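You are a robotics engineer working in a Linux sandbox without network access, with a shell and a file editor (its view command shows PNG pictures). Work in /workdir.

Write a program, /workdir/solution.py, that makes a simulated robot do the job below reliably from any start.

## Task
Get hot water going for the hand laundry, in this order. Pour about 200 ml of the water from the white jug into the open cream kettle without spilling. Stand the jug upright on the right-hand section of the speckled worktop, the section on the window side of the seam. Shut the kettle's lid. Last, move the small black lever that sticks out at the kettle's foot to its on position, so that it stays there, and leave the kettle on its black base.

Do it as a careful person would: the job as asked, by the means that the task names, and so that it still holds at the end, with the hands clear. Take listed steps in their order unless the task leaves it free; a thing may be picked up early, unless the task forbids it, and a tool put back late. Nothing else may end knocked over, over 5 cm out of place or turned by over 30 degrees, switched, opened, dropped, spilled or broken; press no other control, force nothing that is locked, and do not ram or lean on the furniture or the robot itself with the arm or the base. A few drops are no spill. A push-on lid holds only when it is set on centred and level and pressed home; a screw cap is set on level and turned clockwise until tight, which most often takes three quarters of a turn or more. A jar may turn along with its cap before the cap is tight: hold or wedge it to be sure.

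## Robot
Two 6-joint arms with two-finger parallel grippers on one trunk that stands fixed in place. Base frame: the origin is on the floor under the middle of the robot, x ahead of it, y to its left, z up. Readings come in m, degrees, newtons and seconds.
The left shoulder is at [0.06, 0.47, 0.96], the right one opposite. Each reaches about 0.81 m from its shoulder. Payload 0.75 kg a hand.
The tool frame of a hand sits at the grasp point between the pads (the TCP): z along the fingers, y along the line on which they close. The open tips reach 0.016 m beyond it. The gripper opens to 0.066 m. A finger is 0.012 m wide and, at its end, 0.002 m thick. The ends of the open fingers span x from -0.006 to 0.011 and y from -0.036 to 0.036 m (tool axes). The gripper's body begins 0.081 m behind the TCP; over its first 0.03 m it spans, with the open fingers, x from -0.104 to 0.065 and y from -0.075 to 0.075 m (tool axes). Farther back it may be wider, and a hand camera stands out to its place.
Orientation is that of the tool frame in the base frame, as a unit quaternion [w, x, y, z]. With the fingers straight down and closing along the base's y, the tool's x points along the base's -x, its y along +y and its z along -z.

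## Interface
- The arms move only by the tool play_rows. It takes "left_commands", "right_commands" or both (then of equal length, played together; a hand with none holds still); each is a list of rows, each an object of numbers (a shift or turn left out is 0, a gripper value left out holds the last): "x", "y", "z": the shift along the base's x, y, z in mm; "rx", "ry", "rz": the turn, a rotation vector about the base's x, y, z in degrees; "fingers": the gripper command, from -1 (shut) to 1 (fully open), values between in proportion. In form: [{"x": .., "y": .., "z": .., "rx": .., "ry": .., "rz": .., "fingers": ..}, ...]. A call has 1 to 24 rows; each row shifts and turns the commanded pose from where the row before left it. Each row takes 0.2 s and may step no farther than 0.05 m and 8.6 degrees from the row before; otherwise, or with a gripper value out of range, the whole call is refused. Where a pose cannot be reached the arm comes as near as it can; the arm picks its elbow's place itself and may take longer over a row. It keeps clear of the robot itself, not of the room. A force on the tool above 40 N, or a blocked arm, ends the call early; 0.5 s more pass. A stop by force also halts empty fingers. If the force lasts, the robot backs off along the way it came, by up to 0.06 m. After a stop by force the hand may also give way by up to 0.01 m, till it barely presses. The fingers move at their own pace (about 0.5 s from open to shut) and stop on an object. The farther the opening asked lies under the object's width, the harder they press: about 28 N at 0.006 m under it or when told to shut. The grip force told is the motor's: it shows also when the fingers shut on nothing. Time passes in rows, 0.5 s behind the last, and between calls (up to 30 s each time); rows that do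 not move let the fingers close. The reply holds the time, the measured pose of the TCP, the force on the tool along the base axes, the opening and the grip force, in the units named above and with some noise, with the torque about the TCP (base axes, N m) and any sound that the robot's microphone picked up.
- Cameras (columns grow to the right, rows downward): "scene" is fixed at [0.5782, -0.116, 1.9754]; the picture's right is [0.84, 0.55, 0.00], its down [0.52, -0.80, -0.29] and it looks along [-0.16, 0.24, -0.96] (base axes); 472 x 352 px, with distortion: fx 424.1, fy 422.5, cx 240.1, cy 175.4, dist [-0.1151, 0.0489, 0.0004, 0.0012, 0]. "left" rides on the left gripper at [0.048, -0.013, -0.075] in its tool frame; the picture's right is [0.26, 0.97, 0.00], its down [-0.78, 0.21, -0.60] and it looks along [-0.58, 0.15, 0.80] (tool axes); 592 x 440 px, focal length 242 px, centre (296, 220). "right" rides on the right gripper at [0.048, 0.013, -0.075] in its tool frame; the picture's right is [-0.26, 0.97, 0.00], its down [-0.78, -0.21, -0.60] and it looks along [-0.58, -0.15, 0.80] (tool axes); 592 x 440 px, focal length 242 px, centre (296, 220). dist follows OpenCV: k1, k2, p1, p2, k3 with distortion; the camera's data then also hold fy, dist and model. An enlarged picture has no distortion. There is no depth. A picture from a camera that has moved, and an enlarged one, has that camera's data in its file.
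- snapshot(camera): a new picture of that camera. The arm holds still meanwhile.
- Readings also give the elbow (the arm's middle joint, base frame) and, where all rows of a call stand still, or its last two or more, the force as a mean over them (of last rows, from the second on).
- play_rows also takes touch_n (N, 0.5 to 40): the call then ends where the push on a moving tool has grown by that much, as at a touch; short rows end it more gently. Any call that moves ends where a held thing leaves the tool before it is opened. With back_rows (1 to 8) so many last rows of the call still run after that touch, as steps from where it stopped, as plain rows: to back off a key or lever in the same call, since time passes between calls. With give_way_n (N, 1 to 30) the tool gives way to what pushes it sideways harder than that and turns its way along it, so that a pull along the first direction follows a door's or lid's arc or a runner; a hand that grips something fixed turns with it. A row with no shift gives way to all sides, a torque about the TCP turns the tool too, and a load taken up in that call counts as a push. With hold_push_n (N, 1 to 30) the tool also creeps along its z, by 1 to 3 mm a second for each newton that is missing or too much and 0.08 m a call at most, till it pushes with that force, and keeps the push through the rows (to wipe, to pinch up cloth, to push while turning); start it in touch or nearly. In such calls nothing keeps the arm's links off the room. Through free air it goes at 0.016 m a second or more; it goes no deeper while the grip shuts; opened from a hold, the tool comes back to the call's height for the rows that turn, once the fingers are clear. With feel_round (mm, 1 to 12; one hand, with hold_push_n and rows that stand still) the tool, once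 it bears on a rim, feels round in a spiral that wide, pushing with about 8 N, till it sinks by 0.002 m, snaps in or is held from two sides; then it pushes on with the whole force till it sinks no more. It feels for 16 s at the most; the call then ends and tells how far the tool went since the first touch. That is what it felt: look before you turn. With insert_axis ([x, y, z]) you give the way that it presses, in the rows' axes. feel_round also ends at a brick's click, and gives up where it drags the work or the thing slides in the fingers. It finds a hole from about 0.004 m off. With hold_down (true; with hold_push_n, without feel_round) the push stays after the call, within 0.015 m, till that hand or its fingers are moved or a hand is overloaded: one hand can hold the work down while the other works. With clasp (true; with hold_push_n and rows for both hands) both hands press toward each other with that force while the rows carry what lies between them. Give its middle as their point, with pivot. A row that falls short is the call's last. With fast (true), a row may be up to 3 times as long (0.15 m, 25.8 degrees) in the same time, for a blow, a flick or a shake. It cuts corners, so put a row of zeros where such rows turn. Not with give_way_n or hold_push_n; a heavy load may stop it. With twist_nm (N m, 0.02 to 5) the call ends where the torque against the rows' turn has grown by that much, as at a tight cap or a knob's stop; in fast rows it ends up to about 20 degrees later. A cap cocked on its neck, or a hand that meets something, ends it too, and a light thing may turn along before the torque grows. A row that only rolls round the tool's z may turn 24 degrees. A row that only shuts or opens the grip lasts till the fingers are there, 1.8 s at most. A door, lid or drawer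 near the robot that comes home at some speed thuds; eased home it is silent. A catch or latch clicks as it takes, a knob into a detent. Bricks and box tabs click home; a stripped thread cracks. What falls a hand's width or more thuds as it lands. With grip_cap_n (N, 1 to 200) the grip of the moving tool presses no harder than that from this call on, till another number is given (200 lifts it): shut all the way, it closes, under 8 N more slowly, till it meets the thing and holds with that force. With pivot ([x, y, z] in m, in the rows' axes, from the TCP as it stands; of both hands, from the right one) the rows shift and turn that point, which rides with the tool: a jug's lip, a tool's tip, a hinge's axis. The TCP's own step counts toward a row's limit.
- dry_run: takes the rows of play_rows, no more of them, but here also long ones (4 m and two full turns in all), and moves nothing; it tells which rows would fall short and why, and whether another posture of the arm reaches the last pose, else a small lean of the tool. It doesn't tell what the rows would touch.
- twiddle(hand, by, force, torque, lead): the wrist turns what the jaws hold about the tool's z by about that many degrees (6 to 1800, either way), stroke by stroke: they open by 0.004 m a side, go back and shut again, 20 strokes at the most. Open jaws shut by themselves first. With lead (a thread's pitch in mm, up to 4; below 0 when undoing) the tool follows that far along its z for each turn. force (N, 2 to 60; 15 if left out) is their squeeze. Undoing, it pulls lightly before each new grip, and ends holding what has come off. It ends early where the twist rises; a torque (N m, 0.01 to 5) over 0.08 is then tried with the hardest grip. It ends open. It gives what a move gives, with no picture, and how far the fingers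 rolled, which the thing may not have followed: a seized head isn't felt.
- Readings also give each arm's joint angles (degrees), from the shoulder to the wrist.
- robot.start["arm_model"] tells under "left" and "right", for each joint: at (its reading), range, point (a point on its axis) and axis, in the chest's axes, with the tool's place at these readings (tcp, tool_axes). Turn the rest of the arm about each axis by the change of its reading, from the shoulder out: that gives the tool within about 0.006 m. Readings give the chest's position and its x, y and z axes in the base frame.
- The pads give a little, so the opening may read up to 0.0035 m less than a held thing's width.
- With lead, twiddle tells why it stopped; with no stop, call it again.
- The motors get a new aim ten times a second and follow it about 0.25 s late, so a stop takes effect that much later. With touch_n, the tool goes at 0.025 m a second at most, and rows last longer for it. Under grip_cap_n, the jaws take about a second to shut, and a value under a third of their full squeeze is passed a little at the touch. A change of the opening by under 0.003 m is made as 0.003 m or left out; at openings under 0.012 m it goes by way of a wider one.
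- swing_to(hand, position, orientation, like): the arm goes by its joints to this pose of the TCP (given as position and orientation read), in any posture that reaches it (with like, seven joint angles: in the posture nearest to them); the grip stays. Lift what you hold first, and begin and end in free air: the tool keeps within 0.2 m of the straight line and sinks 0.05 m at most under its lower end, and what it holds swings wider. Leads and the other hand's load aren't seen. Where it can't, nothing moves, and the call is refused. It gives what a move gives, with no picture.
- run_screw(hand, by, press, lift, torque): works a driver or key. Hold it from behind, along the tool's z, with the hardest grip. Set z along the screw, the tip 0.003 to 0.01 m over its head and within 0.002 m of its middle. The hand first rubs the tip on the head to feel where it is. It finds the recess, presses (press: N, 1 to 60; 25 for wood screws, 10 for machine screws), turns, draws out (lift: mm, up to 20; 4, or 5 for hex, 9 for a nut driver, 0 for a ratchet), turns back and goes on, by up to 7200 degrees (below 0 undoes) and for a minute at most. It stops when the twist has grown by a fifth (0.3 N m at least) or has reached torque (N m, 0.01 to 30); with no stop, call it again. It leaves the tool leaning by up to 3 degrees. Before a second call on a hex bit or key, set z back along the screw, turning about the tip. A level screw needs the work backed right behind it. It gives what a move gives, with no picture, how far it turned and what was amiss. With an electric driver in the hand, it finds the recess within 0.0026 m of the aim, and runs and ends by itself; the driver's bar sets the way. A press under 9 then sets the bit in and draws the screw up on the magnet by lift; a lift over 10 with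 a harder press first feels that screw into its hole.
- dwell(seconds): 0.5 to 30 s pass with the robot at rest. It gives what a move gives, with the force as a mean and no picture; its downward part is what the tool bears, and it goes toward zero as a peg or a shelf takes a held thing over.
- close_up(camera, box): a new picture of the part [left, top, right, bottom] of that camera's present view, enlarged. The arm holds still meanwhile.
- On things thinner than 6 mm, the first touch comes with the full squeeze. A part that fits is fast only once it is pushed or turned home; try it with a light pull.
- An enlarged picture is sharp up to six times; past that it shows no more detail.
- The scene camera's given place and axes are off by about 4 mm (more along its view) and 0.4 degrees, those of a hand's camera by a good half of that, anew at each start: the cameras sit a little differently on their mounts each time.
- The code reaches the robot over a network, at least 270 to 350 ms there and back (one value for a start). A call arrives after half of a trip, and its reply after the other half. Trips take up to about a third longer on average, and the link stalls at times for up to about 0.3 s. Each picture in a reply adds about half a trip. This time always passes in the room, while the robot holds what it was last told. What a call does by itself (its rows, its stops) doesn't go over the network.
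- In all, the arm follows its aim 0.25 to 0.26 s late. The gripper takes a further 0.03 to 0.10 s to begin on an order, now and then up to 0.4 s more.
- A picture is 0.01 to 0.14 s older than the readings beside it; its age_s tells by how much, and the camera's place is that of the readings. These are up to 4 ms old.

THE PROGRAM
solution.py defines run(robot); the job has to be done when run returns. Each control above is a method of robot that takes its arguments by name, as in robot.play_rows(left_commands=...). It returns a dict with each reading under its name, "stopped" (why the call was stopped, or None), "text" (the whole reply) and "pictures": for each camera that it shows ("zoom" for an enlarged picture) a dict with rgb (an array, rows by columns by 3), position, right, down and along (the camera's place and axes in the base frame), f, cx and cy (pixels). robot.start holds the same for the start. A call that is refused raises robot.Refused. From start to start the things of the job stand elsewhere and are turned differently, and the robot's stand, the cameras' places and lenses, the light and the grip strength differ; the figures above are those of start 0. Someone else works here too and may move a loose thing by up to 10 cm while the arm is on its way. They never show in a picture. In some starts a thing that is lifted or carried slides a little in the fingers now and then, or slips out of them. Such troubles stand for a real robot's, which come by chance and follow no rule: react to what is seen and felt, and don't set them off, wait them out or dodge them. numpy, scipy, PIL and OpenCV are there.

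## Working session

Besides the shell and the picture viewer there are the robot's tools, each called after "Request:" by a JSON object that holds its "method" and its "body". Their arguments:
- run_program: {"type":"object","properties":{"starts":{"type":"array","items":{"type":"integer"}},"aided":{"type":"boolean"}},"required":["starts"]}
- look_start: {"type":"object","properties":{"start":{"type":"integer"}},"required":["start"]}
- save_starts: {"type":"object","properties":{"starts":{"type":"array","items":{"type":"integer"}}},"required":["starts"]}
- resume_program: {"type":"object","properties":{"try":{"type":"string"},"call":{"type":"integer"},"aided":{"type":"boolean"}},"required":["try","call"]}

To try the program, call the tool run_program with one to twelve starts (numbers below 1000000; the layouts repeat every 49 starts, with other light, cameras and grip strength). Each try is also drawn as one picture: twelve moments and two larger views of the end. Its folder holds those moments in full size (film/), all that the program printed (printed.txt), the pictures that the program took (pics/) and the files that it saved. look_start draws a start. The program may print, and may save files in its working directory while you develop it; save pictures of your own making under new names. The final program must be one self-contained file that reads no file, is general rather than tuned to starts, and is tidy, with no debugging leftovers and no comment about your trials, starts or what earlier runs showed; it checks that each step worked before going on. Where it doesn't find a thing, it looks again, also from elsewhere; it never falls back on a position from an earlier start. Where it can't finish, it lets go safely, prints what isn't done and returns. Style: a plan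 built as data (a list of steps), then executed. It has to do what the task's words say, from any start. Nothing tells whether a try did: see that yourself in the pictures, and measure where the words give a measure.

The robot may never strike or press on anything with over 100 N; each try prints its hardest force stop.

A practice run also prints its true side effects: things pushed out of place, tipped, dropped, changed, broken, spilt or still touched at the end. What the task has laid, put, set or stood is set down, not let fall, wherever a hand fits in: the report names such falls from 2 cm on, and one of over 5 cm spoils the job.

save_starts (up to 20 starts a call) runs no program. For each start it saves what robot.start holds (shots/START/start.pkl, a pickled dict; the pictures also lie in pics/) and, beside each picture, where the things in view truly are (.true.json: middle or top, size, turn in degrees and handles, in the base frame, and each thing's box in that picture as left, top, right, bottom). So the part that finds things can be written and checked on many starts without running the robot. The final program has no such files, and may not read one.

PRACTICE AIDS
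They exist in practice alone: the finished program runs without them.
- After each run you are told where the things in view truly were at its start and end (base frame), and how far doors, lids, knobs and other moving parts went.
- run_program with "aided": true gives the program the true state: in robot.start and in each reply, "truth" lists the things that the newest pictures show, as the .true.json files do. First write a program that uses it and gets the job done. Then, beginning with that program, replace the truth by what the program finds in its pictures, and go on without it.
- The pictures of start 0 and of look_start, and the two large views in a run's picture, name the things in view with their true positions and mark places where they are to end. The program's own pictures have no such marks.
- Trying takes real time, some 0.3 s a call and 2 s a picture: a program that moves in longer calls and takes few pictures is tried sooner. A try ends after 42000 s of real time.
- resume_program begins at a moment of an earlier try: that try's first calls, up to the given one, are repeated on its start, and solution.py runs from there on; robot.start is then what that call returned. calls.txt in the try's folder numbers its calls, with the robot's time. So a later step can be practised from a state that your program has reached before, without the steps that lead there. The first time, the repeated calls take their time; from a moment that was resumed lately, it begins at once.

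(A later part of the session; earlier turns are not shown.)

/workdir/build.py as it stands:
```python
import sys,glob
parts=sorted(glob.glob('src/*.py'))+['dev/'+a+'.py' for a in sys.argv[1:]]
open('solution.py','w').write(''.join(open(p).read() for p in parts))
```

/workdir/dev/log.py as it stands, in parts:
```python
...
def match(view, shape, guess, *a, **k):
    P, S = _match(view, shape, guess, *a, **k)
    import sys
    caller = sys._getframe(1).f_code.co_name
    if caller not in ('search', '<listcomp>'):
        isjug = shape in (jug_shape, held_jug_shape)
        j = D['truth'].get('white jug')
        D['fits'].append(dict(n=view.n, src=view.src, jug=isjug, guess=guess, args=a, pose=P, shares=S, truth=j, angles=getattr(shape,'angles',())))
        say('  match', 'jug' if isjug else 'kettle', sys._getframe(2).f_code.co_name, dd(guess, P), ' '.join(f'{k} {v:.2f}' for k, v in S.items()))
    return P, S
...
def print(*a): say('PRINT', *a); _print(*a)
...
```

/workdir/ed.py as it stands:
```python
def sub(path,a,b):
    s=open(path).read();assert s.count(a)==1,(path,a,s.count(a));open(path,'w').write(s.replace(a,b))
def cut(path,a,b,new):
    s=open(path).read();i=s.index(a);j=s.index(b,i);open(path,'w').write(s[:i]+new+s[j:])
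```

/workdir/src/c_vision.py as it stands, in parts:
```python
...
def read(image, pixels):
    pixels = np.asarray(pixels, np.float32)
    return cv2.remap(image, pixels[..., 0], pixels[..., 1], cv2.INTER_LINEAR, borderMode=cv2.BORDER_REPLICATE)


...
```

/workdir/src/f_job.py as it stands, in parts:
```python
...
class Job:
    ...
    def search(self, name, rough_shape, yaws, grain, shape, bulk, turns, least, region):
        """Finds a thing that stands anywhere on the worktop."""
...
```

View /workdir/v/a.png

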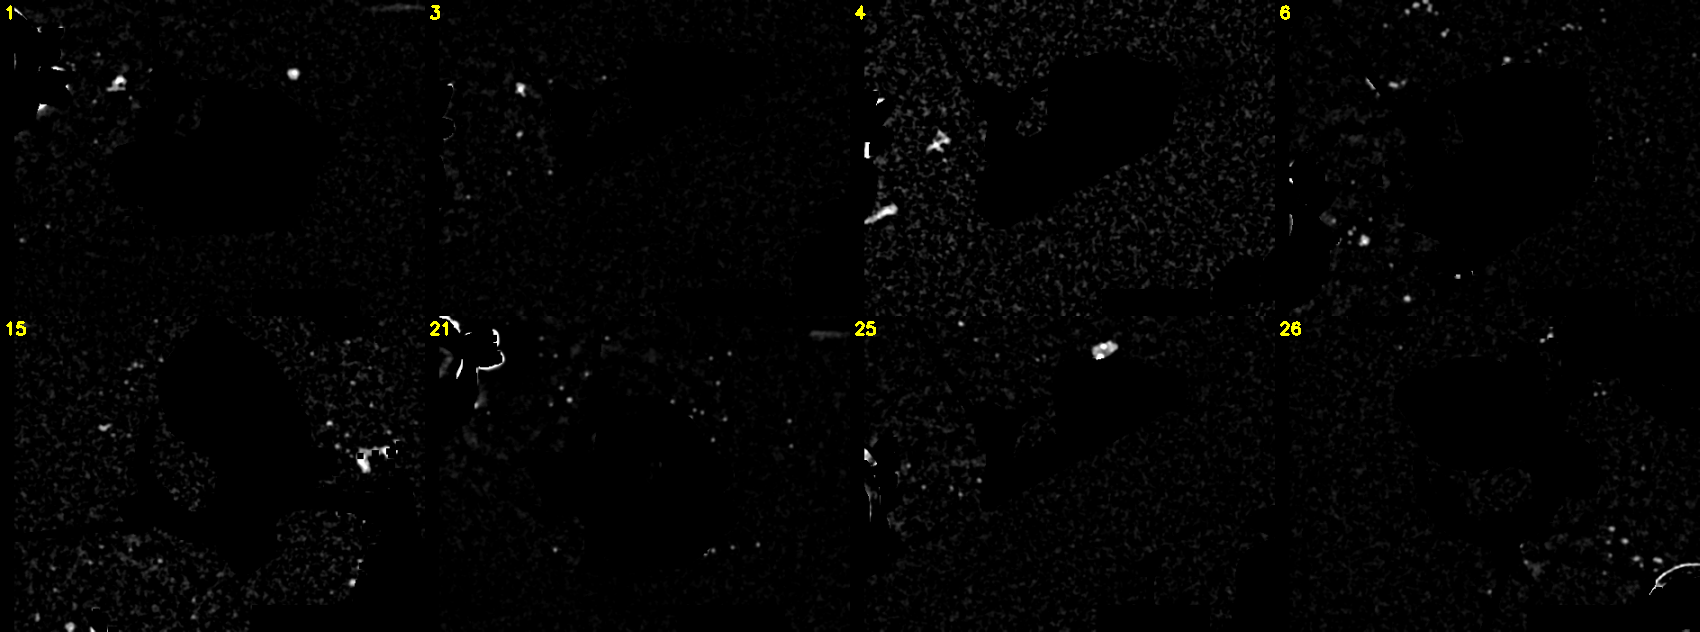

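View /workdir/runs/018_start25/film.png

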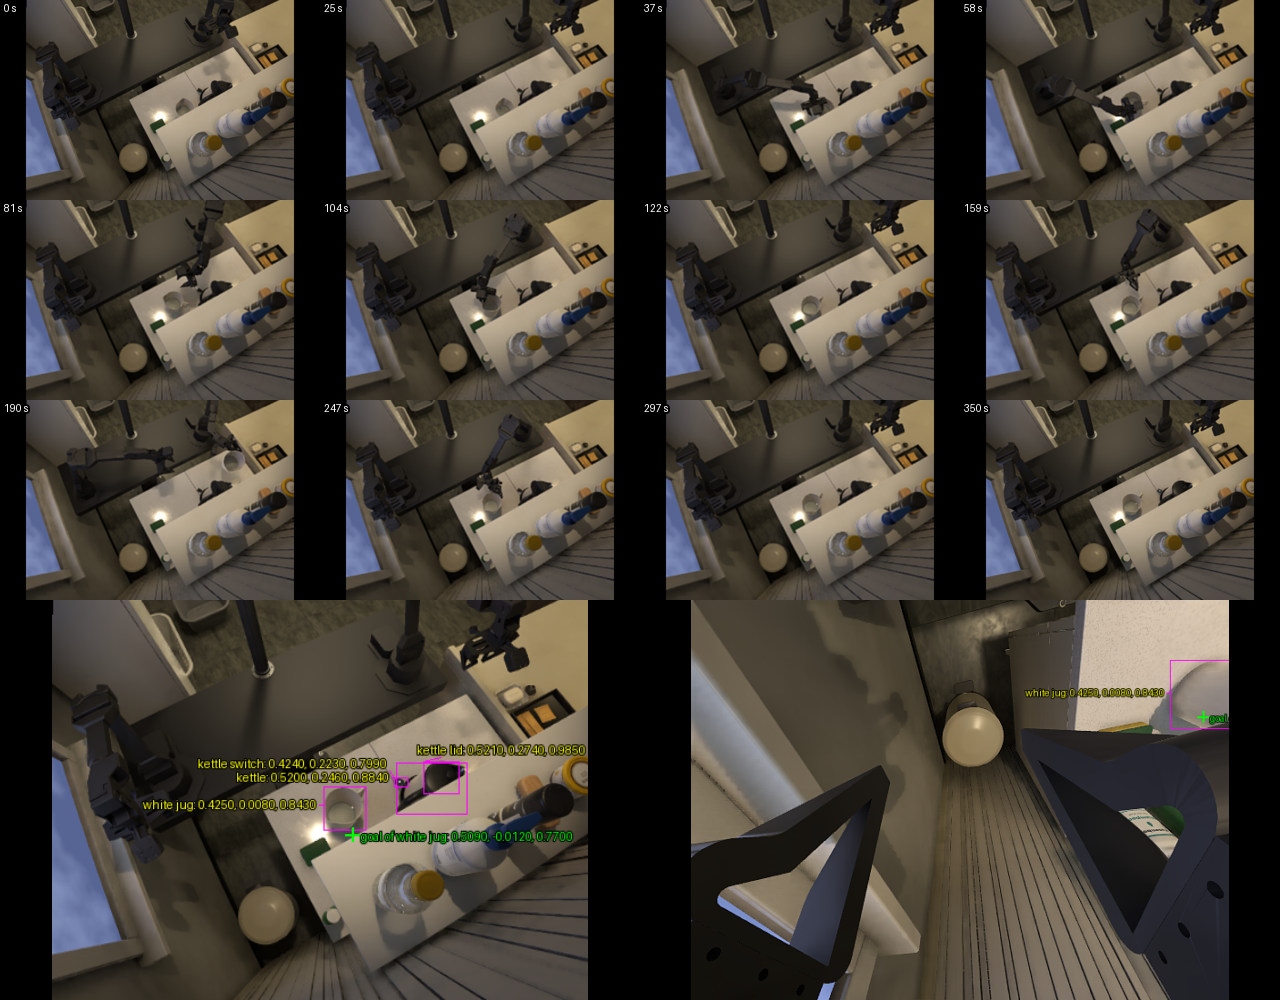

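```bash
cd /workdir && python - <<'EOF'
from ed import *
sub('dev/log.py',"if caller not in ('search', '<listcomp>'):","if caller != 'search':")
EOF
python build.py log tail && python -c "import solution"; cat > rep.py <<'EOF'
import sys,re,glob
for d in sorted(glob.glob(f'runs/{sys.argv[1]}_start*'),key=lambda s:int(s.split('start')[1])):
    T=open(d+'/dev.txt').read().split('\n');print('==',d[5:])
    ci=[re.search(r'all ([\d.]+)',l)[1] for l in T if 'match jug close_in' in l];print('  close_in',ci,'held',min([re.search(r'all ([\d.]+)',l)[1] for l in T if 'match held' in l] or ['-']),'levels',[l.split()[-1] for l in T if '   level' in l],
      'strokes',[l.split()[2][0]+l.split()[-1] for l in T if ' stroke ' in l])
    print('  seized',[(re.search(r' w ([\d.]+)',l)[1],(re.search(r'\], [-\d.]+, (\d+), \[',l) or '  ')[1]) for l in T if ' seized ' in l],'tilts',[l.split()[2] for l in T if ' watch ' in l])
    for l in T:
        if 'PRINT' in l or 'TEXT' in l and 'click' not in l or 'Traceback' in l: print('  ',l[:200])
EOF
```

```text
(no output)
```

Request:
{"method": "run_program", "body": {"starts": [8,9,10,11,12,13,14,16,17,18,19,20], "aided": true}}

```text
start 8: the program crashed; ended at 388 s after 187 calls; force stops 1, the hardest at 40 N; side effects: none; picture: runs/019_start8/film.png
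truly, at the start (base frame, m): white jug middle [0.434, -0.036, 0.843], turned -44.0 degrees; kettle middle [0.57, 0.196, 0.884], turned -90.0 degrees; wash cupboard worktop top [0.559, -0.062, 0.77], turned -90.0 degrees; kettle lid middle [0.571, 0.174, 1.042], turned to 81.8 degrees (shut 0.0, open 82.0); kettle switch middle [0.473, 0.172, 0.808], turned to 0.0 degrees (shut 0.0, open 14.0)
truly, at the end (base frame, m): white jug middle [0.426, -0.042, 0.843], turned 98.0 degrees; kettle middle [0.57, 0.196, 0.884], turned -90.0 degrees; wash cupboard worktop top [0.559, -0.062, 0.77], turned -90.0 degrees; kettle lid middle [0.571, 0.224, 0.985], turned to -0.0 degrees (shut 0.0, open 82.0); kettle switch middle [0.474, 0.173, 0.799], turned to 14.0 degrees (shut 0.0, open 14.0)
truly, parts that move: kettle lid turns from 0 (shut) to 82 (open) degrees: 81.8 at the start, -0 to 81.8 on the way, -0 at the end; kettle switch turns from 0 (shut) to 14 (open) degrees: 0 at the start, 0 to 14 on the way, 14 at the end; wash cupboard drawer slides from 0 (shut) to 415 (open) mm: 0 at the start, 0 to 0 on the way, 0 at the end; shampoo bottle flip lid turns from 0 (shut) to 150 (open) degrees: -0 at the start, -0 to -0 on the way, -0 at the end; spray bottle trigger turns from 0 (shut) to 20 (open) degrees: -0 at the start, -0 to -0 on the way, -0 at the end; top drawer unit drawer slides from 0 (shut) to 415 (open) mm: 0 at the start, 0 to 0 on the way, 0 at the end
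Could not check the amount poured: only 175 ml are poured
Done: 190 ml poured, jug stood down, lid shut, kettle on.
ml 250 60
Traceback (most recent call last):
  File "solution.py", line 1253, in run
    pickle.dump(dict(extra=D.get('extra'), fits=D['fits'], calls=D['calls'], state={k: v for k, v in j.__dict__.items() if k in ('kettle', 'jug', 'spot', 'hold')}), open('log.pkl', 'wb'))
    ~~~~~~~~~~~^^^^^^^^^^^^^^^^^^^^^^^^^^^^^^^^^^^^^^^^^^^^^^^^^^^^^^^^^^^^^^^^^^^^^^^^^^^^^^^^^^^^^^^^^^^^^^^^^^^^^^^^^^^^^^^^^^^^^^^^^^^^^^^^^^^^^^^^^^^^^^^^^^^^^^^^^^^^^^^^^^^^^^^^^^^^
_pickle.PicklingError: Can't pickle <class '<run_path>.Doubt'>: import of module '<run_path>' failed

start 9: the program crashed; ended at 357 s after 162 calls; force stops 0; side effects: none; picture: runs/019_start9/film.png
truly, at the start (base frame, m): white jug middle [0.367, -0.001, 0.843], turned 8.0 degrees; kettle middle [0.57, 0.196, 0.884], turned -90.0 degrees; wash cupboard worktop top [0.559, -0.062, 0.77], turned -90.0 degrees; kettle lid middle [0.571, 0.174, 1.042], turned to 81.8 degrees (shut 0.0, open 82.0); kettle switch middle [0.473, 0.172, 0.808], turned to 0.0 degrees (shut 0.0, open 14.0)
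truly, at the end (base frame, m): white jug middle [0.427, -0.046, 0.843], turned 104.0 degrees; kettle middle [0.57, 0.196, 0.884], turned -90.0 degrees; wash cupboard worktop top [0.559, -0.062, 0.77], turned -90.0 degrees; kettle lid middle [0.571, 0.224, 0.985], turned to -0.0 degrees (shut 0.0, open 82.0); kettle switch middle [0.474, 0.173, 0.799], turned to 14.0 degrees (shut 0.0, open 14.0); bar of soap middle [0.398, 0.745, 0.824], turned -90.0 degrees
truly, parts that move: kettle lid turns from 0 (shut) to 82 (open) degrees: 81.8 at the start, -0 to 81.8 on the way, -0 at the end; kettle switch turns from 0 (shut) to 14 (open) degrees: 0 at the start, 0 to 14 on the way, 14 at the end; wash cupboard drawer slides from 0 (shut) to 415 (open) mm: 0 at the start, 0 to 0 on the way, 0 at the end; shampoo bottle flip lid turns from 0 (shut) to 150 (open) degrees: -0 at the start, -0 to -0 on the way, -0 at the end; shower gel bottle flip lid turns from 0 (shut) to 150 (open) degrees: -0 at the start, -0 to -0 on the way, -0 at the end; spray bottle trigger turns from 0 (shut) to 20 (open) degrees: -0 at the start, -0 to -0 on the way, -0 at the end; top drawer unit drawer slides from 0 (shut) to 415 (open) mm: 0 at the start, 0 to 0 on the way, 0 at the end; second drawer unit drawer slides from 0 (shut) to 415 (open) mm: 0 at the start, 0 to 0 on the way, 0 at the end
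Could not take the jug by its handle: the fingers did not close on the jug as they should
Done: 191 ml poured, jug stood down, lid shut, kettle on.
ml 249 59
Traceback (most recent call last):
  File "solution.py", line 1253, in run
    pickle.dump(dict(extra=D.get('extra'), fits=D['fits'], calls=D['calls'], state={k: v for k, v in j.__dict__.items() if k in ('kettle', 'jug', 'spot', 'hold')}), open('log.pkl', 'wb'))
    ~~~~~~~~~~~^^^^^^^^^^^^^^^^^^^^^^^^^^^^^^^^^^^^^^^^^^^^^^^^^^^^^^^^^^^^^^^^^^^^^^^^^^^^^^^^^^^^^^^^^^^^^^^^^^^^^^^^^^^^^^^^^^^^^^^^^^^^^^^^^^^^^^^^^^^^^^^^^^^^^^^^^^^^^^^^^^^^^^^^^^^^
_pickle.PicklingError: Can't pickle <class '<run_path>.Doubt'>: import of module '<run_path>' failed

start 10: the program crashed; ended at 304 s after 139 calls; force stops 0; side effects: none; picture: runs/019_start10/film.png
truly, at the start (base frame, m): white jug middle [0.335, 0.014, 0.843], turned 9.0 degrees; kettle middle [0.52, 0.196, 0.884], turned -90.0 degrees; wash cupboard worktop top [0.509, -0.062, 0.77], turned -90.0 degrees; kettle lid middle [0.521, 0.174, 1.042], turned to 81.8 degrees (shut 0.0, open 82.0); kettle switch middle [0.423, 0.172, 0.808], turned to 0.0 degrees (shut 0.0, open 14.0); body butter jar middle [0.69, 0.23, 1.395], turned -90.0 degrees
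truly, at the end (base frame, m): white jug middle [0.434, -0.041, 0.843], turned 103.0 degrees; kettle middle [0.52, 0.196, 0.884], turned -90.0 degrees; wash cupboard worktop top [0.509, -0.062, 0.77], turned -90.0 degrees; kettle lid middle [0.521, 0.224, 0.985], turned to -0.0 degrees (shut 0.0, open 82.0); kettle switch middle [0.425, 0.172, 0.799], turned to 14.0 degrees (shut 0.0, open 14.0); spray bottle trigger middle [0.677, 0.474, 0.995], turned to -0.0 degrees (shut 0.0, open 20.0); bar of soap middle [0.348, 0.745, 0.824], turned -90.0 degrees
truly, parts that move: kettle lid turns from 0 (shut) to 82 (open) degrees: 81.8 at the start, -0 to 81.8 on the way, -0 at the end; kettle switch turns from 0 (shut) to 14 (open) degrees: 0 at the start, 0 to 14 on the way, 14 at the end; spray bottle trigger turns from 0 (shut) to 20 (open) degrees: -0 at the start, -0 to -0 on the way, -0 at the end; wash cupboard drawer slides from 0 (shut) to 415 (open) mm: 0 at the start, 0 to 0 on the way, 0 at the end; shower gel bottle flip lid turns from 0 (shut) to 150 (open) degrees: -0 at the start, -0 to -0 on the way, -0 at the end; top drawer unit drawer slides from 0 (shut) to 415 (open) mm: 0 at the start, 0 to 0 on the way, 0 at the end; shampoo bottle flip lid turns from 0 (shut) to 150 (open) degrees: -0 at the start, -0 to -0 on the way, -0 at the end
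Done: 199 ml poured, jug stood down, lid shut, kettle on.
ml 295 96
Traceback (most recent call last):
  File "solution.py", line 1253, in run
    pickle.dump(dict(extra=D.get('extra'), fits=D['fits'], calls=D['calls'], state={k: v for k, v in j.__dict__.items() if k in ('kettle', 'jug', 'spot', 'hold')}), open('log.pkl', 'wb'))
    ~~~~~~~~~~~^^^^^^^^^^^^^^^^^^^^^^^^^^^^^^^^^^^^^^^^^^^^^^^^^^^^^^^^^^^^^^^^^^^^^^^^^^^^^^^^^^^^^^^^^^^^^^^^^^^^^^^^^^^^^^^^^^^^^^^^^^^^^^^^^^^^^^^^^^^^^^^^^^^^^^^^^^^^^^^^^^^^^^^^^^^^
_pickle.PicklingError: Can't pickle <class '<run_path>.Doubt'>: import of module '<run_path>' failed

start 11: the program crashed; ended at 279 s after 131 calls; force stops 0; side effects: none; picture: runs/019_start11/film.png
truly, at the start (base frame, m): white jug middle [0.369, 0.033, 0.843], turned 129.0 degrees; kettle middle [0.57, 0.196, 0.884], turned -90.0 degrees; wash cupboard worktop top [0.559, -0.062, 0.77], turned -90.0 degrees; kettle lid middle [0.571, 0.174, 1.042], turned to 81.8 degrees (shut 0.0, open 82.0); kettle switch middle [0.473, 0.172, 0.808], turned to 0.0 degrees (shut 0.0, open 14.0)
truly, at the end (base frame, m): white jug middle [0.418, -0.044, 0.843], turned 101.0 degrees; kettle middle [0.57, 0.196, 0.884], turned -90.0 degrees; wash cupboard worktop top [0.559, -0.062, 0.77], turned -90.0 degrees; kettle lid middle [0.571, 0.224, 0.985], turned to -0.0 degrees (shut 0.0, open 82.0); kettle switch middle [0.475, 0.173, 0.799], turned to 14.0 degrees (shut 0.0, open 14.0); bar of soap middle [0.398, 0.745, 0.824], turned -90.0 degrees
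truly, parts that move: kettle lid turns from 0 (shut) to 82 (open) degrees: 81.8 at the start, -0 to 81.8 on the way, -0 at the end; kettle switch turns from 0 (shut) to 14 (open) degrees: 0 at the start, 0 to 14 on the way, 14 at the end; wash cupboard drawer slides from 0 (shut) to 415 (open) mm: 0 at the start, 0 to 0 on the way, 0 at the end; top drawer unit drawer slides from 0 (shut) to 415 (open) mm: 0 at the start, 0 to 0 on the way, 0 at the end; shampoo bottle flip lid turns from 0 (shut) to 150 (open) degrees: -0 at the start, -0 to -0 on the way, -0 at the end; shower gel bottle flip lid turns from 0 (shut) to 150 (open) degrees: -0 at the start, -0 to -0 on the way, -0 at the end; spray bottle trigger turns from 0 (shut) to 20 (open) degrees: -0 at the start, -0 to -0 on the way, -0 at the end; second drawer unit drawer slides from 0 (shut) to 415 (open) mm: 0 at the start, 0 to 0 on the way, 0 at the end
Done: 194 ml poured, jug stood down, lid shut, kettle on.
ml 256 62
Traceback (most recent call last):
  File "solution.py", line 1253, in run
    pickle.dump(dict(extra=D.get('extra'), fits=D['fits'], calls=D['calls'], state={k: v for k, v in j.__dict__.items() if k in ('kettle', 'jug', 'spot', 'hold')}), open('log.pkl', 'wb'))
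    ~~~~~~~~~~~^^^^^^^^^^^^^^^^^^^^^^^^^^^^^^^^^^^^^^^^^^^^^^^^^^^^^^^^^^^^^^^^^^^^^^^^^^^^^^^^^^^^^^^^^^^^^^^^^^^^^^^^^^^^^^^^^^^^^^^^^^^^^^^^^^^^^^^^^^^^^^^^^^^^^^^^^^^^^^^^^^^^^^^^^^^^
_pickle.PicklingError: Can't pickle <class '<run_path>.Doubt'>: import of module '<run_path>' failed

start 12: the program crashed; ended at 344 s after 124 calls; force stops 0; side effects: none; picture: runs/019_start12/film.png
truly, at the start (base frame, m): white jug middle [0.521, -0.04, 0.843], turned 61.0 degrees; kettle middle [0.57, 0.196, 0.884], turned -90.0 degrees; wash cupboard worktop top [0.559, -0.062, 0.77], turned -90.0 degrees; kettle lid middle [0.571, 0.174, 1.042], turned to 81.8 degrees (shut 0.0, open 82.0); kettle switch middle [0.473, 0.172, 0.808], turned to 0.0 degrees (shut 0.0, open 14.0)
truly, at the end (base frame, m): white jug middle [0.435, -0.035, 0.843], turned 111.0 degrees; kettle middle [0.57, 0.196, 0.884], turned -90.0 degrees; wash cupboard worktop top [0.559, -0.062, 0.77], turned -90.0 degrees; kettle lid middle [0.571, 0.174, 1.042], turned to 81.8 degrees (shut 0.0, open 82.0); kettle switch middle [0.473, 0.172, 0.808], turned to 0.0 degrees (shut 0.0, open 14.0); bar of soap middle [0.398, 0.745, 0.824], turned -90.0 degrees
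truly, parts that move: kettle lid turns from 0 (shut) to 82 (open) degrees: 81.8 at the start, 81.8 to 81.8 on the way, 81.8 at the end; kettle switch turns from 0 (shut) to 14 (open) degrees: 0 at the start, 0 to 0 on the way, 0 at the end; shampoo bottle flip lid turns from 0 (shut) to 150 (open) degrees: -0 at the start, -0 to -0 on the way, -0 at the end; wash cupboard drawer slides from 0 (shut) to 415 (open) mm: 0 at the start, 0 to 0 on the way, 0 at the end; shower gel bottle flip lid turns from 0 (shut) to 150 (open) degrees: -0 at the start, -0 to -0 on the way, -0 at the end; spray bottle trigger turns from 0 (shut) to 20 (open) degrees: -0 at the start, -0 to -0 on the way, -0 at the end
Could not take the jug by its handle: the jug is not where it was
Could not take the jug by its handle: the jug is not where it was
Could not take the jug by its handle: the jug is not where it was
Could not take the jug by its handle: the jug is not where it was
Could not take the jug by its handle: the jug is not where it was
Could not take the jug by its handle: the jug is not where it was
Not done: take the jug by its handle; pour about 200 ml into the kettle; stand the jug on the right-hand section; check the amount poured; floor2; shut the lid; switch the kettle on; take the hands away
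ml 289 290
Traceback (most recent call last):
  File "solution.py", line 1253, in run
    pickle.dump(dict(extra=D.get('extra'), fits=D['fits'], calls=D['calls'], state={k: v for k, v in j.__dict__.items() if k in ('kettle', 'jug', 'spot', 'hold')}), open('log.pkl', 'wb'))
    ~~~~~~~~~~~^^^^^^^^^^^^^^^^^^^^^^^^^^^^^^^^^^^^^^^^^^^^^^^^^^^^^^^^^^^^^^^^^^^^^^^^^^^^^^^^^^^^^^^^^^^^^^^^^^^^^^^^^^^^^^^^^^^^^^^^^^^^^^^^^^^^^^^^^^^^^^^^^^^^^^^^^^^^^^^^^^^^^^^^^^^^
_pickle.PicklingError: Can't pickle <class '<run_path>.Doubt'>: import of module '<run_path>' failed

start 13: the program crashed; ended at 308 s after 139 calls; force stops 0; side effects: none; picture: runs/019_start13/film.png
truly, at the start (base frame, m): white jug middle [0.385, 0.005, 0.843], turned -14.0 degrees; kettle middle [0.52, 0.246, 0.884], turned -90.0 degrees; wash cupboard worktop top [0.509, -0.012, 0.77], turned -90.0 degrees; kettle lid middle [0.521, 0.224, 1.042], turned to 81.8 degrees (shut 0.0, open 82.0); kettle switch middle [0.423, 0.222, 0.808], turned to 0.0 degrees (shut 0.0, open 14.0); body butter jar middle [0.69, 0.28, 1.395], turned -90.0 degrees
truly, at the end (base frame, m): white jug middle [0.412, 0.003, 0.843], turned 102.0 degrees; kettle middle [0.52, 0.246, 0.884], turned -90.0 degrees; wash cupboard worktop top [0.509, -0.012, 0.77], turned -90.0 degrees; kettle lid middle [0.521, 0.274, 0.985], turned to -0.0 degrees (shut 0.0, open 82.0); kettle switch middle [0.425, 0.223, 0.799], turned to 14.0 degrees (shut 0.0, open 14.0); spray bottle trigger middle [0.677, 0.524, 0.995], turned to -0.0 degrees (shut 0.0, open 20.0)
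truly, parts that move: kettle lid turns from 0 (shut) to 82 (open) degrees: 81.8 at the start, -0 to 81.8 on the way, -0 at the end; kettle switch turns from 0 (shut) to 14 (open) degrees: 0 at the start, 0 to 14 on the way, 14 at the end; spray bottle trigger turns from 0 (shut) to 20 (open) degrees: -0 at the start, -0 to -0 on the way, -0 at the end; wash cupboard drawer slides from 0 (shut) to 415 (open) mm: 0 at the start, 0 to 0 on the way, 0 at the end; shampoo bottle flip lid turns from 0 (shut) to 150 (open) degrees: -0 at the start, -0 to -0 on the way, -0 at the end; top drawer unit drawer slides from 0 (shut) to 415 (open) mm: 0 at the start, 0 to 0 on the way, 0 at the end
Done: 206 ml poured, jug stood down, lid shut, kettle on.
ml 284 78
Traceback (most recent call last):
  File "solution.py", line 1253, in run
    pickle.dump(dict(extra=D.get('extra'), fits=D['fits'], calls=D['calls'], state={k: v for k, v in j.__dict__.items() if k in ('kettle', 'jug', 'spot', 'hold')}), open('log.pkl', 'wb'))
    ~~~~~~~~~~~^^^^^^^^^^^^^^^^^^^^^^^^^^^^^^^^^^^^^^^^^^^^^^^^^^^^^^^^^^^^^^^^^^^^^^^^^^^^^^^^^^^^^^^^^^^^^^^^^^^^^^^^^^^^^^^^^^^^^^^^^^^^^^^^^^^^^^^^^^^^^^^^^^^^^^^^^^^^^^^^^^^^^^^^^^^^
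_pickle.PicklingError: Can't pickle <class '<run_path>.Doubt'>: import of module '<run_path>' failed

start 14: the program crashed; ended at 286 s after 132 calls; force stops 0; side effects: none; picture: runs/019_start14/film.png
truly, at the start (base frame, m): white jug middle [0.368, 0.015, 0.843], turned 149.0 degrees; kettle middle [0.57, 0.196, 0.884], turned -90.0 degrees; wash cupboard worktop top [0.559, -0.062, 0.77], turned -90.0 degrees; kettle lid middle [0.571, 0.174, 1.042], turned to 81.8 degrees (shut 0.0, open 82.0); kettle switch middle [0.473, 0.172, 0.808], turned to 0.0 degrees (shut 0.0, open 14.0)
truly, at the end (base frame, m): white jug middle [0.438, -0.049, 0.843], turned 100.0 degrees; kettle middle [0.57, 0.196, 0.884], turned -90.0 degrees; wash cupboard worktop top [0.559, -0.062, 0.77], turned -90.0 degrees; kettle lid middle [0.571, 0.224, 0.985], turned to -0.0 degrees (shut 0.0, open 82.0); kettle switch middle [0.474, 0.172, 0.799], turned to 14.0 degrees (shut 0.0, open 14.0); bar of soap middle [0.398, 0.745, 0.824], turned -90.0 degrees
truly, parts that move: kettle lid turns from 0 (shut) to 82 (open) degrees: 81.8 at the start, -0 to 81.8 on the way, -0 at the end; kettle switch turns from 0 (shut) to 14 (open) degrees: 0 at the start, 0 to 14 on the way, 14 at the end; wash cupboard drawer slides from 0 (shut) to 415 (open) mm: 0 at the start, 0 to 0 on the way, 0 at the end; top drawer unit drawer slides from 0 (shut) to 415 (open) mm: 0 at the start, 0 to 0 on the way, 0 at the end; shampoo bottle flip lid turns from 0 (shut) to 150 (open) degrees: -0 at the start, -0 to -0 on the way, -0 at the end; spray bottle trigger turns from 0 (shut) to 20 (open) degrees: -0 at the start, -0 to -0 on the way, -0 at the end
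Done: 200 ml poured, jug stood down, lid shut, kettle on.
ml 293 93
Traceback (most recent call last):
  File "solution.py", line 1253, in run
    pickle.dump(dict(extra=D.get('extra'), fits=D['fits'], calls=D['calls'], state={k: v for k, v in j.__dict__.items() if k in ('kettle', 'jug', 'spot', 'hold')}), open('log.pkl', 'wb'))
    ~~~~~~~~~~~^^^^^^^^^^^^^^^^^^^^^^^^^^^^^^^^^^^^^^^^^^^^^^^^^^^^^^^^^^^^^^^^^^^^^^^^^^^^^^^^^^^^^^^^^^^^^^^^^^^^^^^^^^^^^^^^^^^^^^^^^^^^^^^^^^^^^^^^^^^^^^^^^^^^^^^^^^^^^^^^^^^^^^^^^^^^
_pickle.PicklingError: Can't pickle <class '<run_path>.Doubt'>: import of module '<run_path>' failed

start 16: the program crashed; ended at 283 s after 129 calls; force stops 0; side effects: none; picture: runs/019_start16/film.png
truly, at the start (base frame, m): white jug middle [0.408, -0.047, 0.843], turned -11.0 degrees; kettle middle [0.57, 0.196, 0.884], turned -90.0 degrees; wash cupboard worktop top [0.559, -0.062, 0.77], turned -90.0 degrees; kettle lid middle [0.571, 0.174, 1.042], turned to 81.8 degrees (shut 0.0, open 82.0); kettle switch middle [0.473, 0.172, 0.808], turned to 0.0 degrees (shut 0.0, open 14.0)
truly, at the end (base frame, m): white jug middle [0.437, -0.04, 0.843], turned 105.0 degrees; kettle middle [0.57, 0.196, 0.884], turned -90.0 degrees; wash cupboard worktop top [0.559, -0.062, 0.77], turned -90.0 degrees; kettle lid middle [0.571, 0.224, 0.985], turned to -0.0 degrees (shut 0.0, open 82.0); kettle switch middle [0.475, 0.172, 0.799], turned to 14.0 degrees (shut 0.0, open 14.0); bar of soap middle [0.398, 0.745, 0.824], turned -90.0 degrees
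truly, parts that move: kettle lid turns from 0 (shut) to 82 (open) degrees: 81.8 at the start, -0 to 81.8 on the way, -0 at the end; kettle switch turns from 0 (shut) to 14 (open) degrees: 0 at the start, 0 to 14 on the way, 14 at the end; wash cupboard drawer slides from 0 (shut) to 415 (open) mm: 0 at the start, 0 to 0 on the way, 0 at the end; shampoo bottle flip lid turns from 0 (shut) to 150 (open) degrees: -0 at the start, -0 to -0 on the way, -0 at the end; shower gel bottle flip lid turns from 0 (shut) to 150 (open) degrees: -0 at the start, -0 to -0 on the way, -0 at the end; spray bottle trigger turns from 0 (shut) to 20 (open) degrees: -0 at the start, -0 to -0 on the way, -0 at the end; top drawer unit drawer slides from 0 (shut) to 415 (open) mm: 0 at the start, 0 to 0 on the way, 0 at the end
Done: 196 ml poured, jug stood down, lid shut, kettle on.
ml 254 58
Traceback (most recent call last):
  File "solution.py", line 1253, in run
    pickle.dump(dict(extra=D.get('extra'), fits=D['fits'], calls=D['calls'], state={k: v for k, v in j.__dict__.items() if k in ('kettle', 'jug', 'spot', 'hold')}), open('log.pkl', 'wb'))
    ~~~~~~~~~~~^^^^^^^^^^^^^^^^^^^^^^^^^^^^^^^^^^^^^^^^^^^^^^^^^^^^^^^^^^^^^^^^^^^^^^^^^^^^^^^^^^^^^^^^^^^^^^^^^^^^^^^^^^^^^^^^^^^^^^^^^^^^^^^^^^^^^^^^^^^^^^^^^^^^^^^^^^^^^^^^^^^^^^^^^^^^
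_pickle.PicklingError: Can't pickle <class '<run_path>.Doubt'>: import of module '<run_path>' failed

start 17: the program crashed; ended at 323 s after 158 calls; force stops 1, the hardest at 46 N; side effects: none; picture: runs/019_start17/film.png
truly, at the start (base frame, m): white jug middle [0.385, -0.061, 0.843], turned -143.0 degrees; kettle middle [0.57, 0.196, 0.884], turned -90.0 degrees; wash cupboard worktop top [0.559, -0.062, 0.77], turned -90.0 degrees; kettle lid middle [0.571, 0.174, 1.042], turned to 81.8 degrees (shut 0.0, open 82.0); kettle switch middle [0.473, 0.172, 0.808], turned to 0.0 degrees (shut 0.0, open 14.0)
truly, at the end (base frame, m): white jug middle [0.416, -0.047, 0.843], turned 100.0 degrees; kettle middle [0.57, 0.196, 0.884], turned -91.0 degrees; wash cupboard worktop top [0.559, -0.062, 0.77], turned -90.0 degrees; kettle lid middle [0.571, 0.224, 0.985], turned to -0.0 degrees (shut 0.0, open 82.0); kettle switch middle [0.475, 0.174, 0.799], turned to 14.0 degrees (shut 0.0, open 14.0)
truly, parts that move: kettle lid turns from 0 (shut) to 82 (open) degrees: 81.8 at the start, -0 to 81.8 on the way, -0 at the end; kettle switch turns from 0 (shut) to 14 (open) degrees: 0 at the start, 0 to 14 on the way, 14 at the end; shampoo bottle flip lid turns from 0 (shut) to 150 (open) degrees: -0 at the start, -0 to -0 on the way, -0 at the end; wash cupboard drawer slides from 0 (shut) to 415 (open) mm: 0 at the start, 0 to 0 on the way, 0 at the end; shower gel bottle flip lid turns from 0 (shut) to 150 (open) degrees: -0 at the start, -0 to -0 on the way, -0 at the end; top drawer unit drawer slides from 0 (shut) to 415 (open) mm: 0 at the start, 0 to 0 on the way, 0 at the end; spray bottle trigger turns from 0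 (shut) to 20 (open) degrees: -0 at the start, -0 to -0 on the way, -0 at the end; second drawer unit drawer slides from 0 (shut) to 415 (open) mm: 0 at the start, 0 to 0 on the way, 0 at the end
Could not shut the lid: the lid is still open
Done: 207 ml poured, jug stood down, lid shut, kettle on.
ml 291 84
Traceback (most recent call last):
  File "solution.py", line 1253, in run
    pickle.dump(dict(extra=D.get('extra'), fits=D['fits'], calls=D['calls'], state={k: v for k, v in j.__dict__.items() if k in ('kettle', 'jug', 'spot', 'hold')}), open('log.pkl', 'wb'))
    ~~~~~~~~~~~^^^^^^^^^^^^^^^^^^^^^^^^^^^^^^^^^^^^^^^^^^^^^^^^^^^^^^^^^^^^^^^^^^^^^^^^^^^^^^^^^^^^^^^^^^^^^^^^^^^^^^^^^^^^^^^^^^^^^^^^^^^^^^^^^^^^^^^^^^^^^^^^^^^^^^^^^^^^^^^^^^^^^^^^^^^^
_pickle.PicklingError: Can't pickle <class '<run_path>.Doubt'>: import of module '<run_path>' failed

start 18: the program crashed; ended at 334 s after 125 calls; force stops 0; side effects: none; picture: runs/019_start18/film.png
truly, at the start (base frame, m): white jug middle [0.525, -0.026, 0.843], turned 67.0 degrees; kettle middle [0.57, 0.196, 0.884], turned -90.0 degrees; wash cupboard worktop top [0.559, -0.062, 0.77], turned -90.0 degrees; kettle lid middle [0.571, 0.174, 1.042], turned to 81.8 degrees (shut 0.0, open 82.0); kettle switch middle [0.473, 0.172, 0.808], turned to 0.0 degrees (shut 0.0, open 14.0)
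truly, at the end (base frame, m): white jug middle [0.434, -0.036, 0.843], turned 93.0 degrees; kettle middle [0.57, 0.196, 0.884], turned -90.0 degrees; wash cupboard worktop top [0.559, -0.062, 0.77], turned -90.0 degrees; kettle lid middle [0.571, 0.174, 1.042], turned to 81.8 degrees (shut 0.0, open 82.0); kettle switch middle [0.473, 0.172, 0.808], turned to 0.0 degrees (shut 0.0, open 14.0); bar of soap middle [0.398, 0.745, 0.824], turned -90.0 degrees
truly, parts that move: kettle lid turns from 0 (shut) to 82 (open) degrees: 81.8 at the start, 81.8 to 81.8 on the way, 81.8 at the end; kettle switch turns from 0 (shut) to 14 (open) degrees: 0 at the start, 0 to 0 on the way, 0 at the end; shampoo bottle flip lid turns from 0 (shut) to 150 (open) degrees: -0 at the start, -0 to -0 on the way, -0 at the end; shower gel bottle flip lid turns from 0 (shut) to 150 (open) degrees: -0 at the start, -0 to -0 on the way, -0 at the end; wash cupboard drawer slides from 0 (shut) to 415 (open) mm: 0 at the start, 0 to 0 on the way, 0 at the end; top drawer unit drawer slides from 0 (shut) to 415 (open) mm: 0 at the start, 0 to 0 on the way, 0 at the end; spray bottle trigger turns from 0 (shut) to 20 (open) degrees: -0 at the start, -0 to -0 on the way, -0 at the end
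Could not take the jug by its handle: the jug is not where it was
Could not take the jug by its handle: the jug is not where it was
Could not take the jug by its handle: the jug is not where it was
Could not take the jug by its handle: the jug is not where it was
Could not take the jug by its handle: the jug is not where it was
Could not take the jug by its handle: the jug is not where it was
Not done: take the jug by its handle; pour about 200 ml into the kettle; stand the jug on the right-hand section; check the amount poured; floor2; shut the lid; switch the kettle on; take the hands away
ml 259 260
Traceback (most recent call last):
  File "solution.py", line 1253, in run
    pickle.dump(dict(extra=D.get('extra'), fits=D['fits'], calls=D['calls'], state={k: v for k, v in j.__dict__.items() if k in ('kettle', 'jug', 'spot', 'hold')}), open('log.pkl', 'wb'))
    ~~~~~~~~~~~^^^^^^^^^^^^^^^^^^^^^^^^^^^^^^^^^^^^^^^^^^^^^^^^^^^^^^^^^^^^^^^^^^^^^^^^^^^^^^^^^^^^^^^^^^^^^^^^^^^^^^^^^^^^^^^^^^^^^^^^^^^^^^^^^^^^^^^^^^^^^^^^^^^^^^^^^^^^^^^^^^^^^^^^^^^^
_pickle.PicklingError: Can't pickle <class '<run_path>.Doubt'>: import of module '<run_path>' failed

start 19: the program crashed; ended at 297 s after 137 calls; force stops 0; side effects: none; picture: runs/019_start19/film.png
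truly, at the start (base frame, m): white jug middle [0.354, 0.012, 0.843], turned -144.0 degrees; kettle middle [0.52, 0.246, 0.884], turned -90.0 degrees; wash cupboard worktop top [0.509, -0.012, 0.77], turned -90.0 degrees; kettle lid middle [0.521, 0.224, 1.042], turned to 81.8 degrees (shut 0.0, open 82.0); kettle switch middle [0.423, 0.222, 0.808], turned to 0.0 degrees (shut 0.0, open 14.0)
truly, at the end (base frame, m): white jug middle [0.433, 0.002, 0.843], turned 102.0 degrees; kettle middle [0.52, 0.246, 0.884], turned -90.0 degrees; wash cupboard worktop top [0.509, -0.012, 0.77], turned -90.0 degrees; kettle lid middle [0.521, 0.274, 0.985], turned to -0.0 degrees (shut 0.0, open 82.0); kettle switch middle [0.424, 0.222, 0.799], turned to 14.0 degrees (shut 0.0, open 14.0); spray bottle trigger middle [0.677, 0.524, 0.995], turned to -0.0 degrees (shut 0.0, open 20.0)
truly, parts that move: kettle lid turns from 0 (shut) to 82 (open) degrees: 81.8 at the start, -0 to 81.8 on the way, -0 at the end; kettle switch turns from 0 (shut) to 14 (open) degrees: 0 at the start, 0 to 14 on the way, 14 at the end; spray bottle trigger turns from 0 (shut) to 20 (open) degrees: -0 at the start, -0 to -0 on the way, -0 at the end; shampoo bottle flip lid turns from 0 (shut) to 150 (open) degrees: -0 at the start, -0 to -0 on the way, -0 at the end; wash cupboard drawer slides from 0 (shut) to 415 (open) mm: 0 at the start, 0 to 0 on the way, 0 at the end; shower gel bottle flip lid turns from 0 (shut) to 150 (open) degrees: -0 at the start, -0 to -0 on the way, -0 at the end; top drawer unit drawer slides from 0 (shut) to 415 (open) mm: 0 at the start, 0 to 0 on the way, 0 at the end
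Done: 189 ml poured, jug stood down, lid shut, kettle on.
ml 261 72
Traceback (most recent call last):
  File "solution.py", line 1253, in run
    pickle.dump(dict(extra=D.get('extra'), fits=D['fits'], calls=D['calls'], state={k: v for k, v in j.__dict__.items() if k in ('kettle', 'jug', 'spot', 'hold')}), open('log.pkl', 'wb'))
    ~~~~~~~~~~~^^^^^^^^^^^^^^^^^^^^^^^^^^^^^^^^^^^^^^^^^^^^^^^^^^^^^^^^^^^^^^^^^^^^^^^^^^^^^^^^^^^^^^^^^^^^^^^^^^^^^^^^^^^^^^^^^^^^^^^^^^^^^^^^^^^^^^^^^^^^^^^^^^^^^^^^^^^^^^^^^^^^^^^^^^^^
_pickle.PicklingError: Can't pickle <class '<run_path>.Doubt'>: import of module '<run_path>' failed

start 20: the program crashed; ended at 317 s after 151 calls; force stops 1, the hardest at 40 N; side effects: none; picture: runs/019_start20/film.png
truly, at the start (base frame, m): white jug middle [0.359, -0.066, 0.843], turned 170.0 degrees; kettle middle [0.52, 0.196, 0.884], turned -90.0 degrees; wash cupboard worktop top [0.509, -0.062, 0.77], turned -90.0 degrees; kettle lid middle [0.521, 0.174, 1.042], turned to 81.8 degrees (shut 0.0, open 82.0); kettle switch middle [0.423, 0.172, 0.808], turned to 0.0 degrees (shut 0.0, open 14.0); body butter jar middle [0.69, 0.23, 1.395], turned -90.0 degrees
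truly, at the end (base frame, m): white jug middle [0.423, -0.066, 0.843], turned 95.0 degrees; kettle middle [0.52, 0.196, 0.884], turned -90.0 degrees; wash cupboard worktop top [0.509, -0.062, 0.77], turned -90.0 degrees; kettle lid middle [0.521, 0.224, 0.985], turned to -0.0 degrees (shut 0.0, open 82.0); kettle switch middle [0.425, 0.172, 0.799], turned to 14.0 degrees (shut 0.0, open 14.0); spray bottle trigger middle [0.677, 0.474, 0.995], turned to -0.0 degrees (shut 0.0, open 20.0); lid middle [0.7, 0.56, 0.971], turned -90.0 degrees
truly, parts that move: kettle lid turns from 0 (shut) to 82 (open) degrees: 81.8 at the start, -0 to 81.8 on the way, -0 at the end; kettle switch turns from 0 (shut) to 14 (open) degrees: 0 at the start, 0 to 14 on the way, 14 at the end; spray bottle trigger turns from 0 (shut) to 20 (open) degrees: -0 at the start, -0 to -0 on the way, -0 at the end; shampoo bottle flip lid turns from 0 (shut) to 150 (open) degrees: -0 at the start, -0 to -0 on the way, -0 at the end; shower gel bottle flip lid turns from 0 (shut) to 150 (open) degrees: -0 at the start, -0 to -0 on the way, -0 at the end; wash cupboard drawer slides from 0 (shut) to 415 (open) mm: 0 at the start, 0 to 0 on the way, 0 at the end; top drawer unit drawer slides from 0 (shut) to 415 (open) mm: 0 at the start, 0 to 0 on the way, 0 at the end; second drawer unit drawer slides from 0 (shut) to 415 (open) mm: 0 at the start, 0 to 0 on the way, 0 at the end
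Done: 199 ml poured, jug stood down, lid shut, kettle on.
ml 254 55
Traceback (most recent call last):
  File "solution.py", line 1253, in run
    pickle.dump(dict(extra=D.get('extra'), fits=D['fits'], calls=D['calls'], state={k: v for k, v in j.__dict__.items() if k in ('kettle', 'jug', 'spot', 'hold')}), open('log.pkl', 'wb'))
    ~~~~~~~~~~~^^^^^^^^^^^^^^^^^^^^^^^^^^^^^^^^^^^^^^^^^^^^^^^^^^^^^^^^^^^^^^^^^^^^^^^^^^^^^^^^^^^^^^^^^^^^^^^^^^^^^^^^^^^^^^^^^^^^^^^^^^^^^^^^^^^^^^^^^^^^^^^^^^^^^^^^^^^^^^^^^^^^^^^^^^^^
_pickle.PicklingError: Can't pickle <class '<run_path>.Doubt'>: import of module '<run_path>' failed
```

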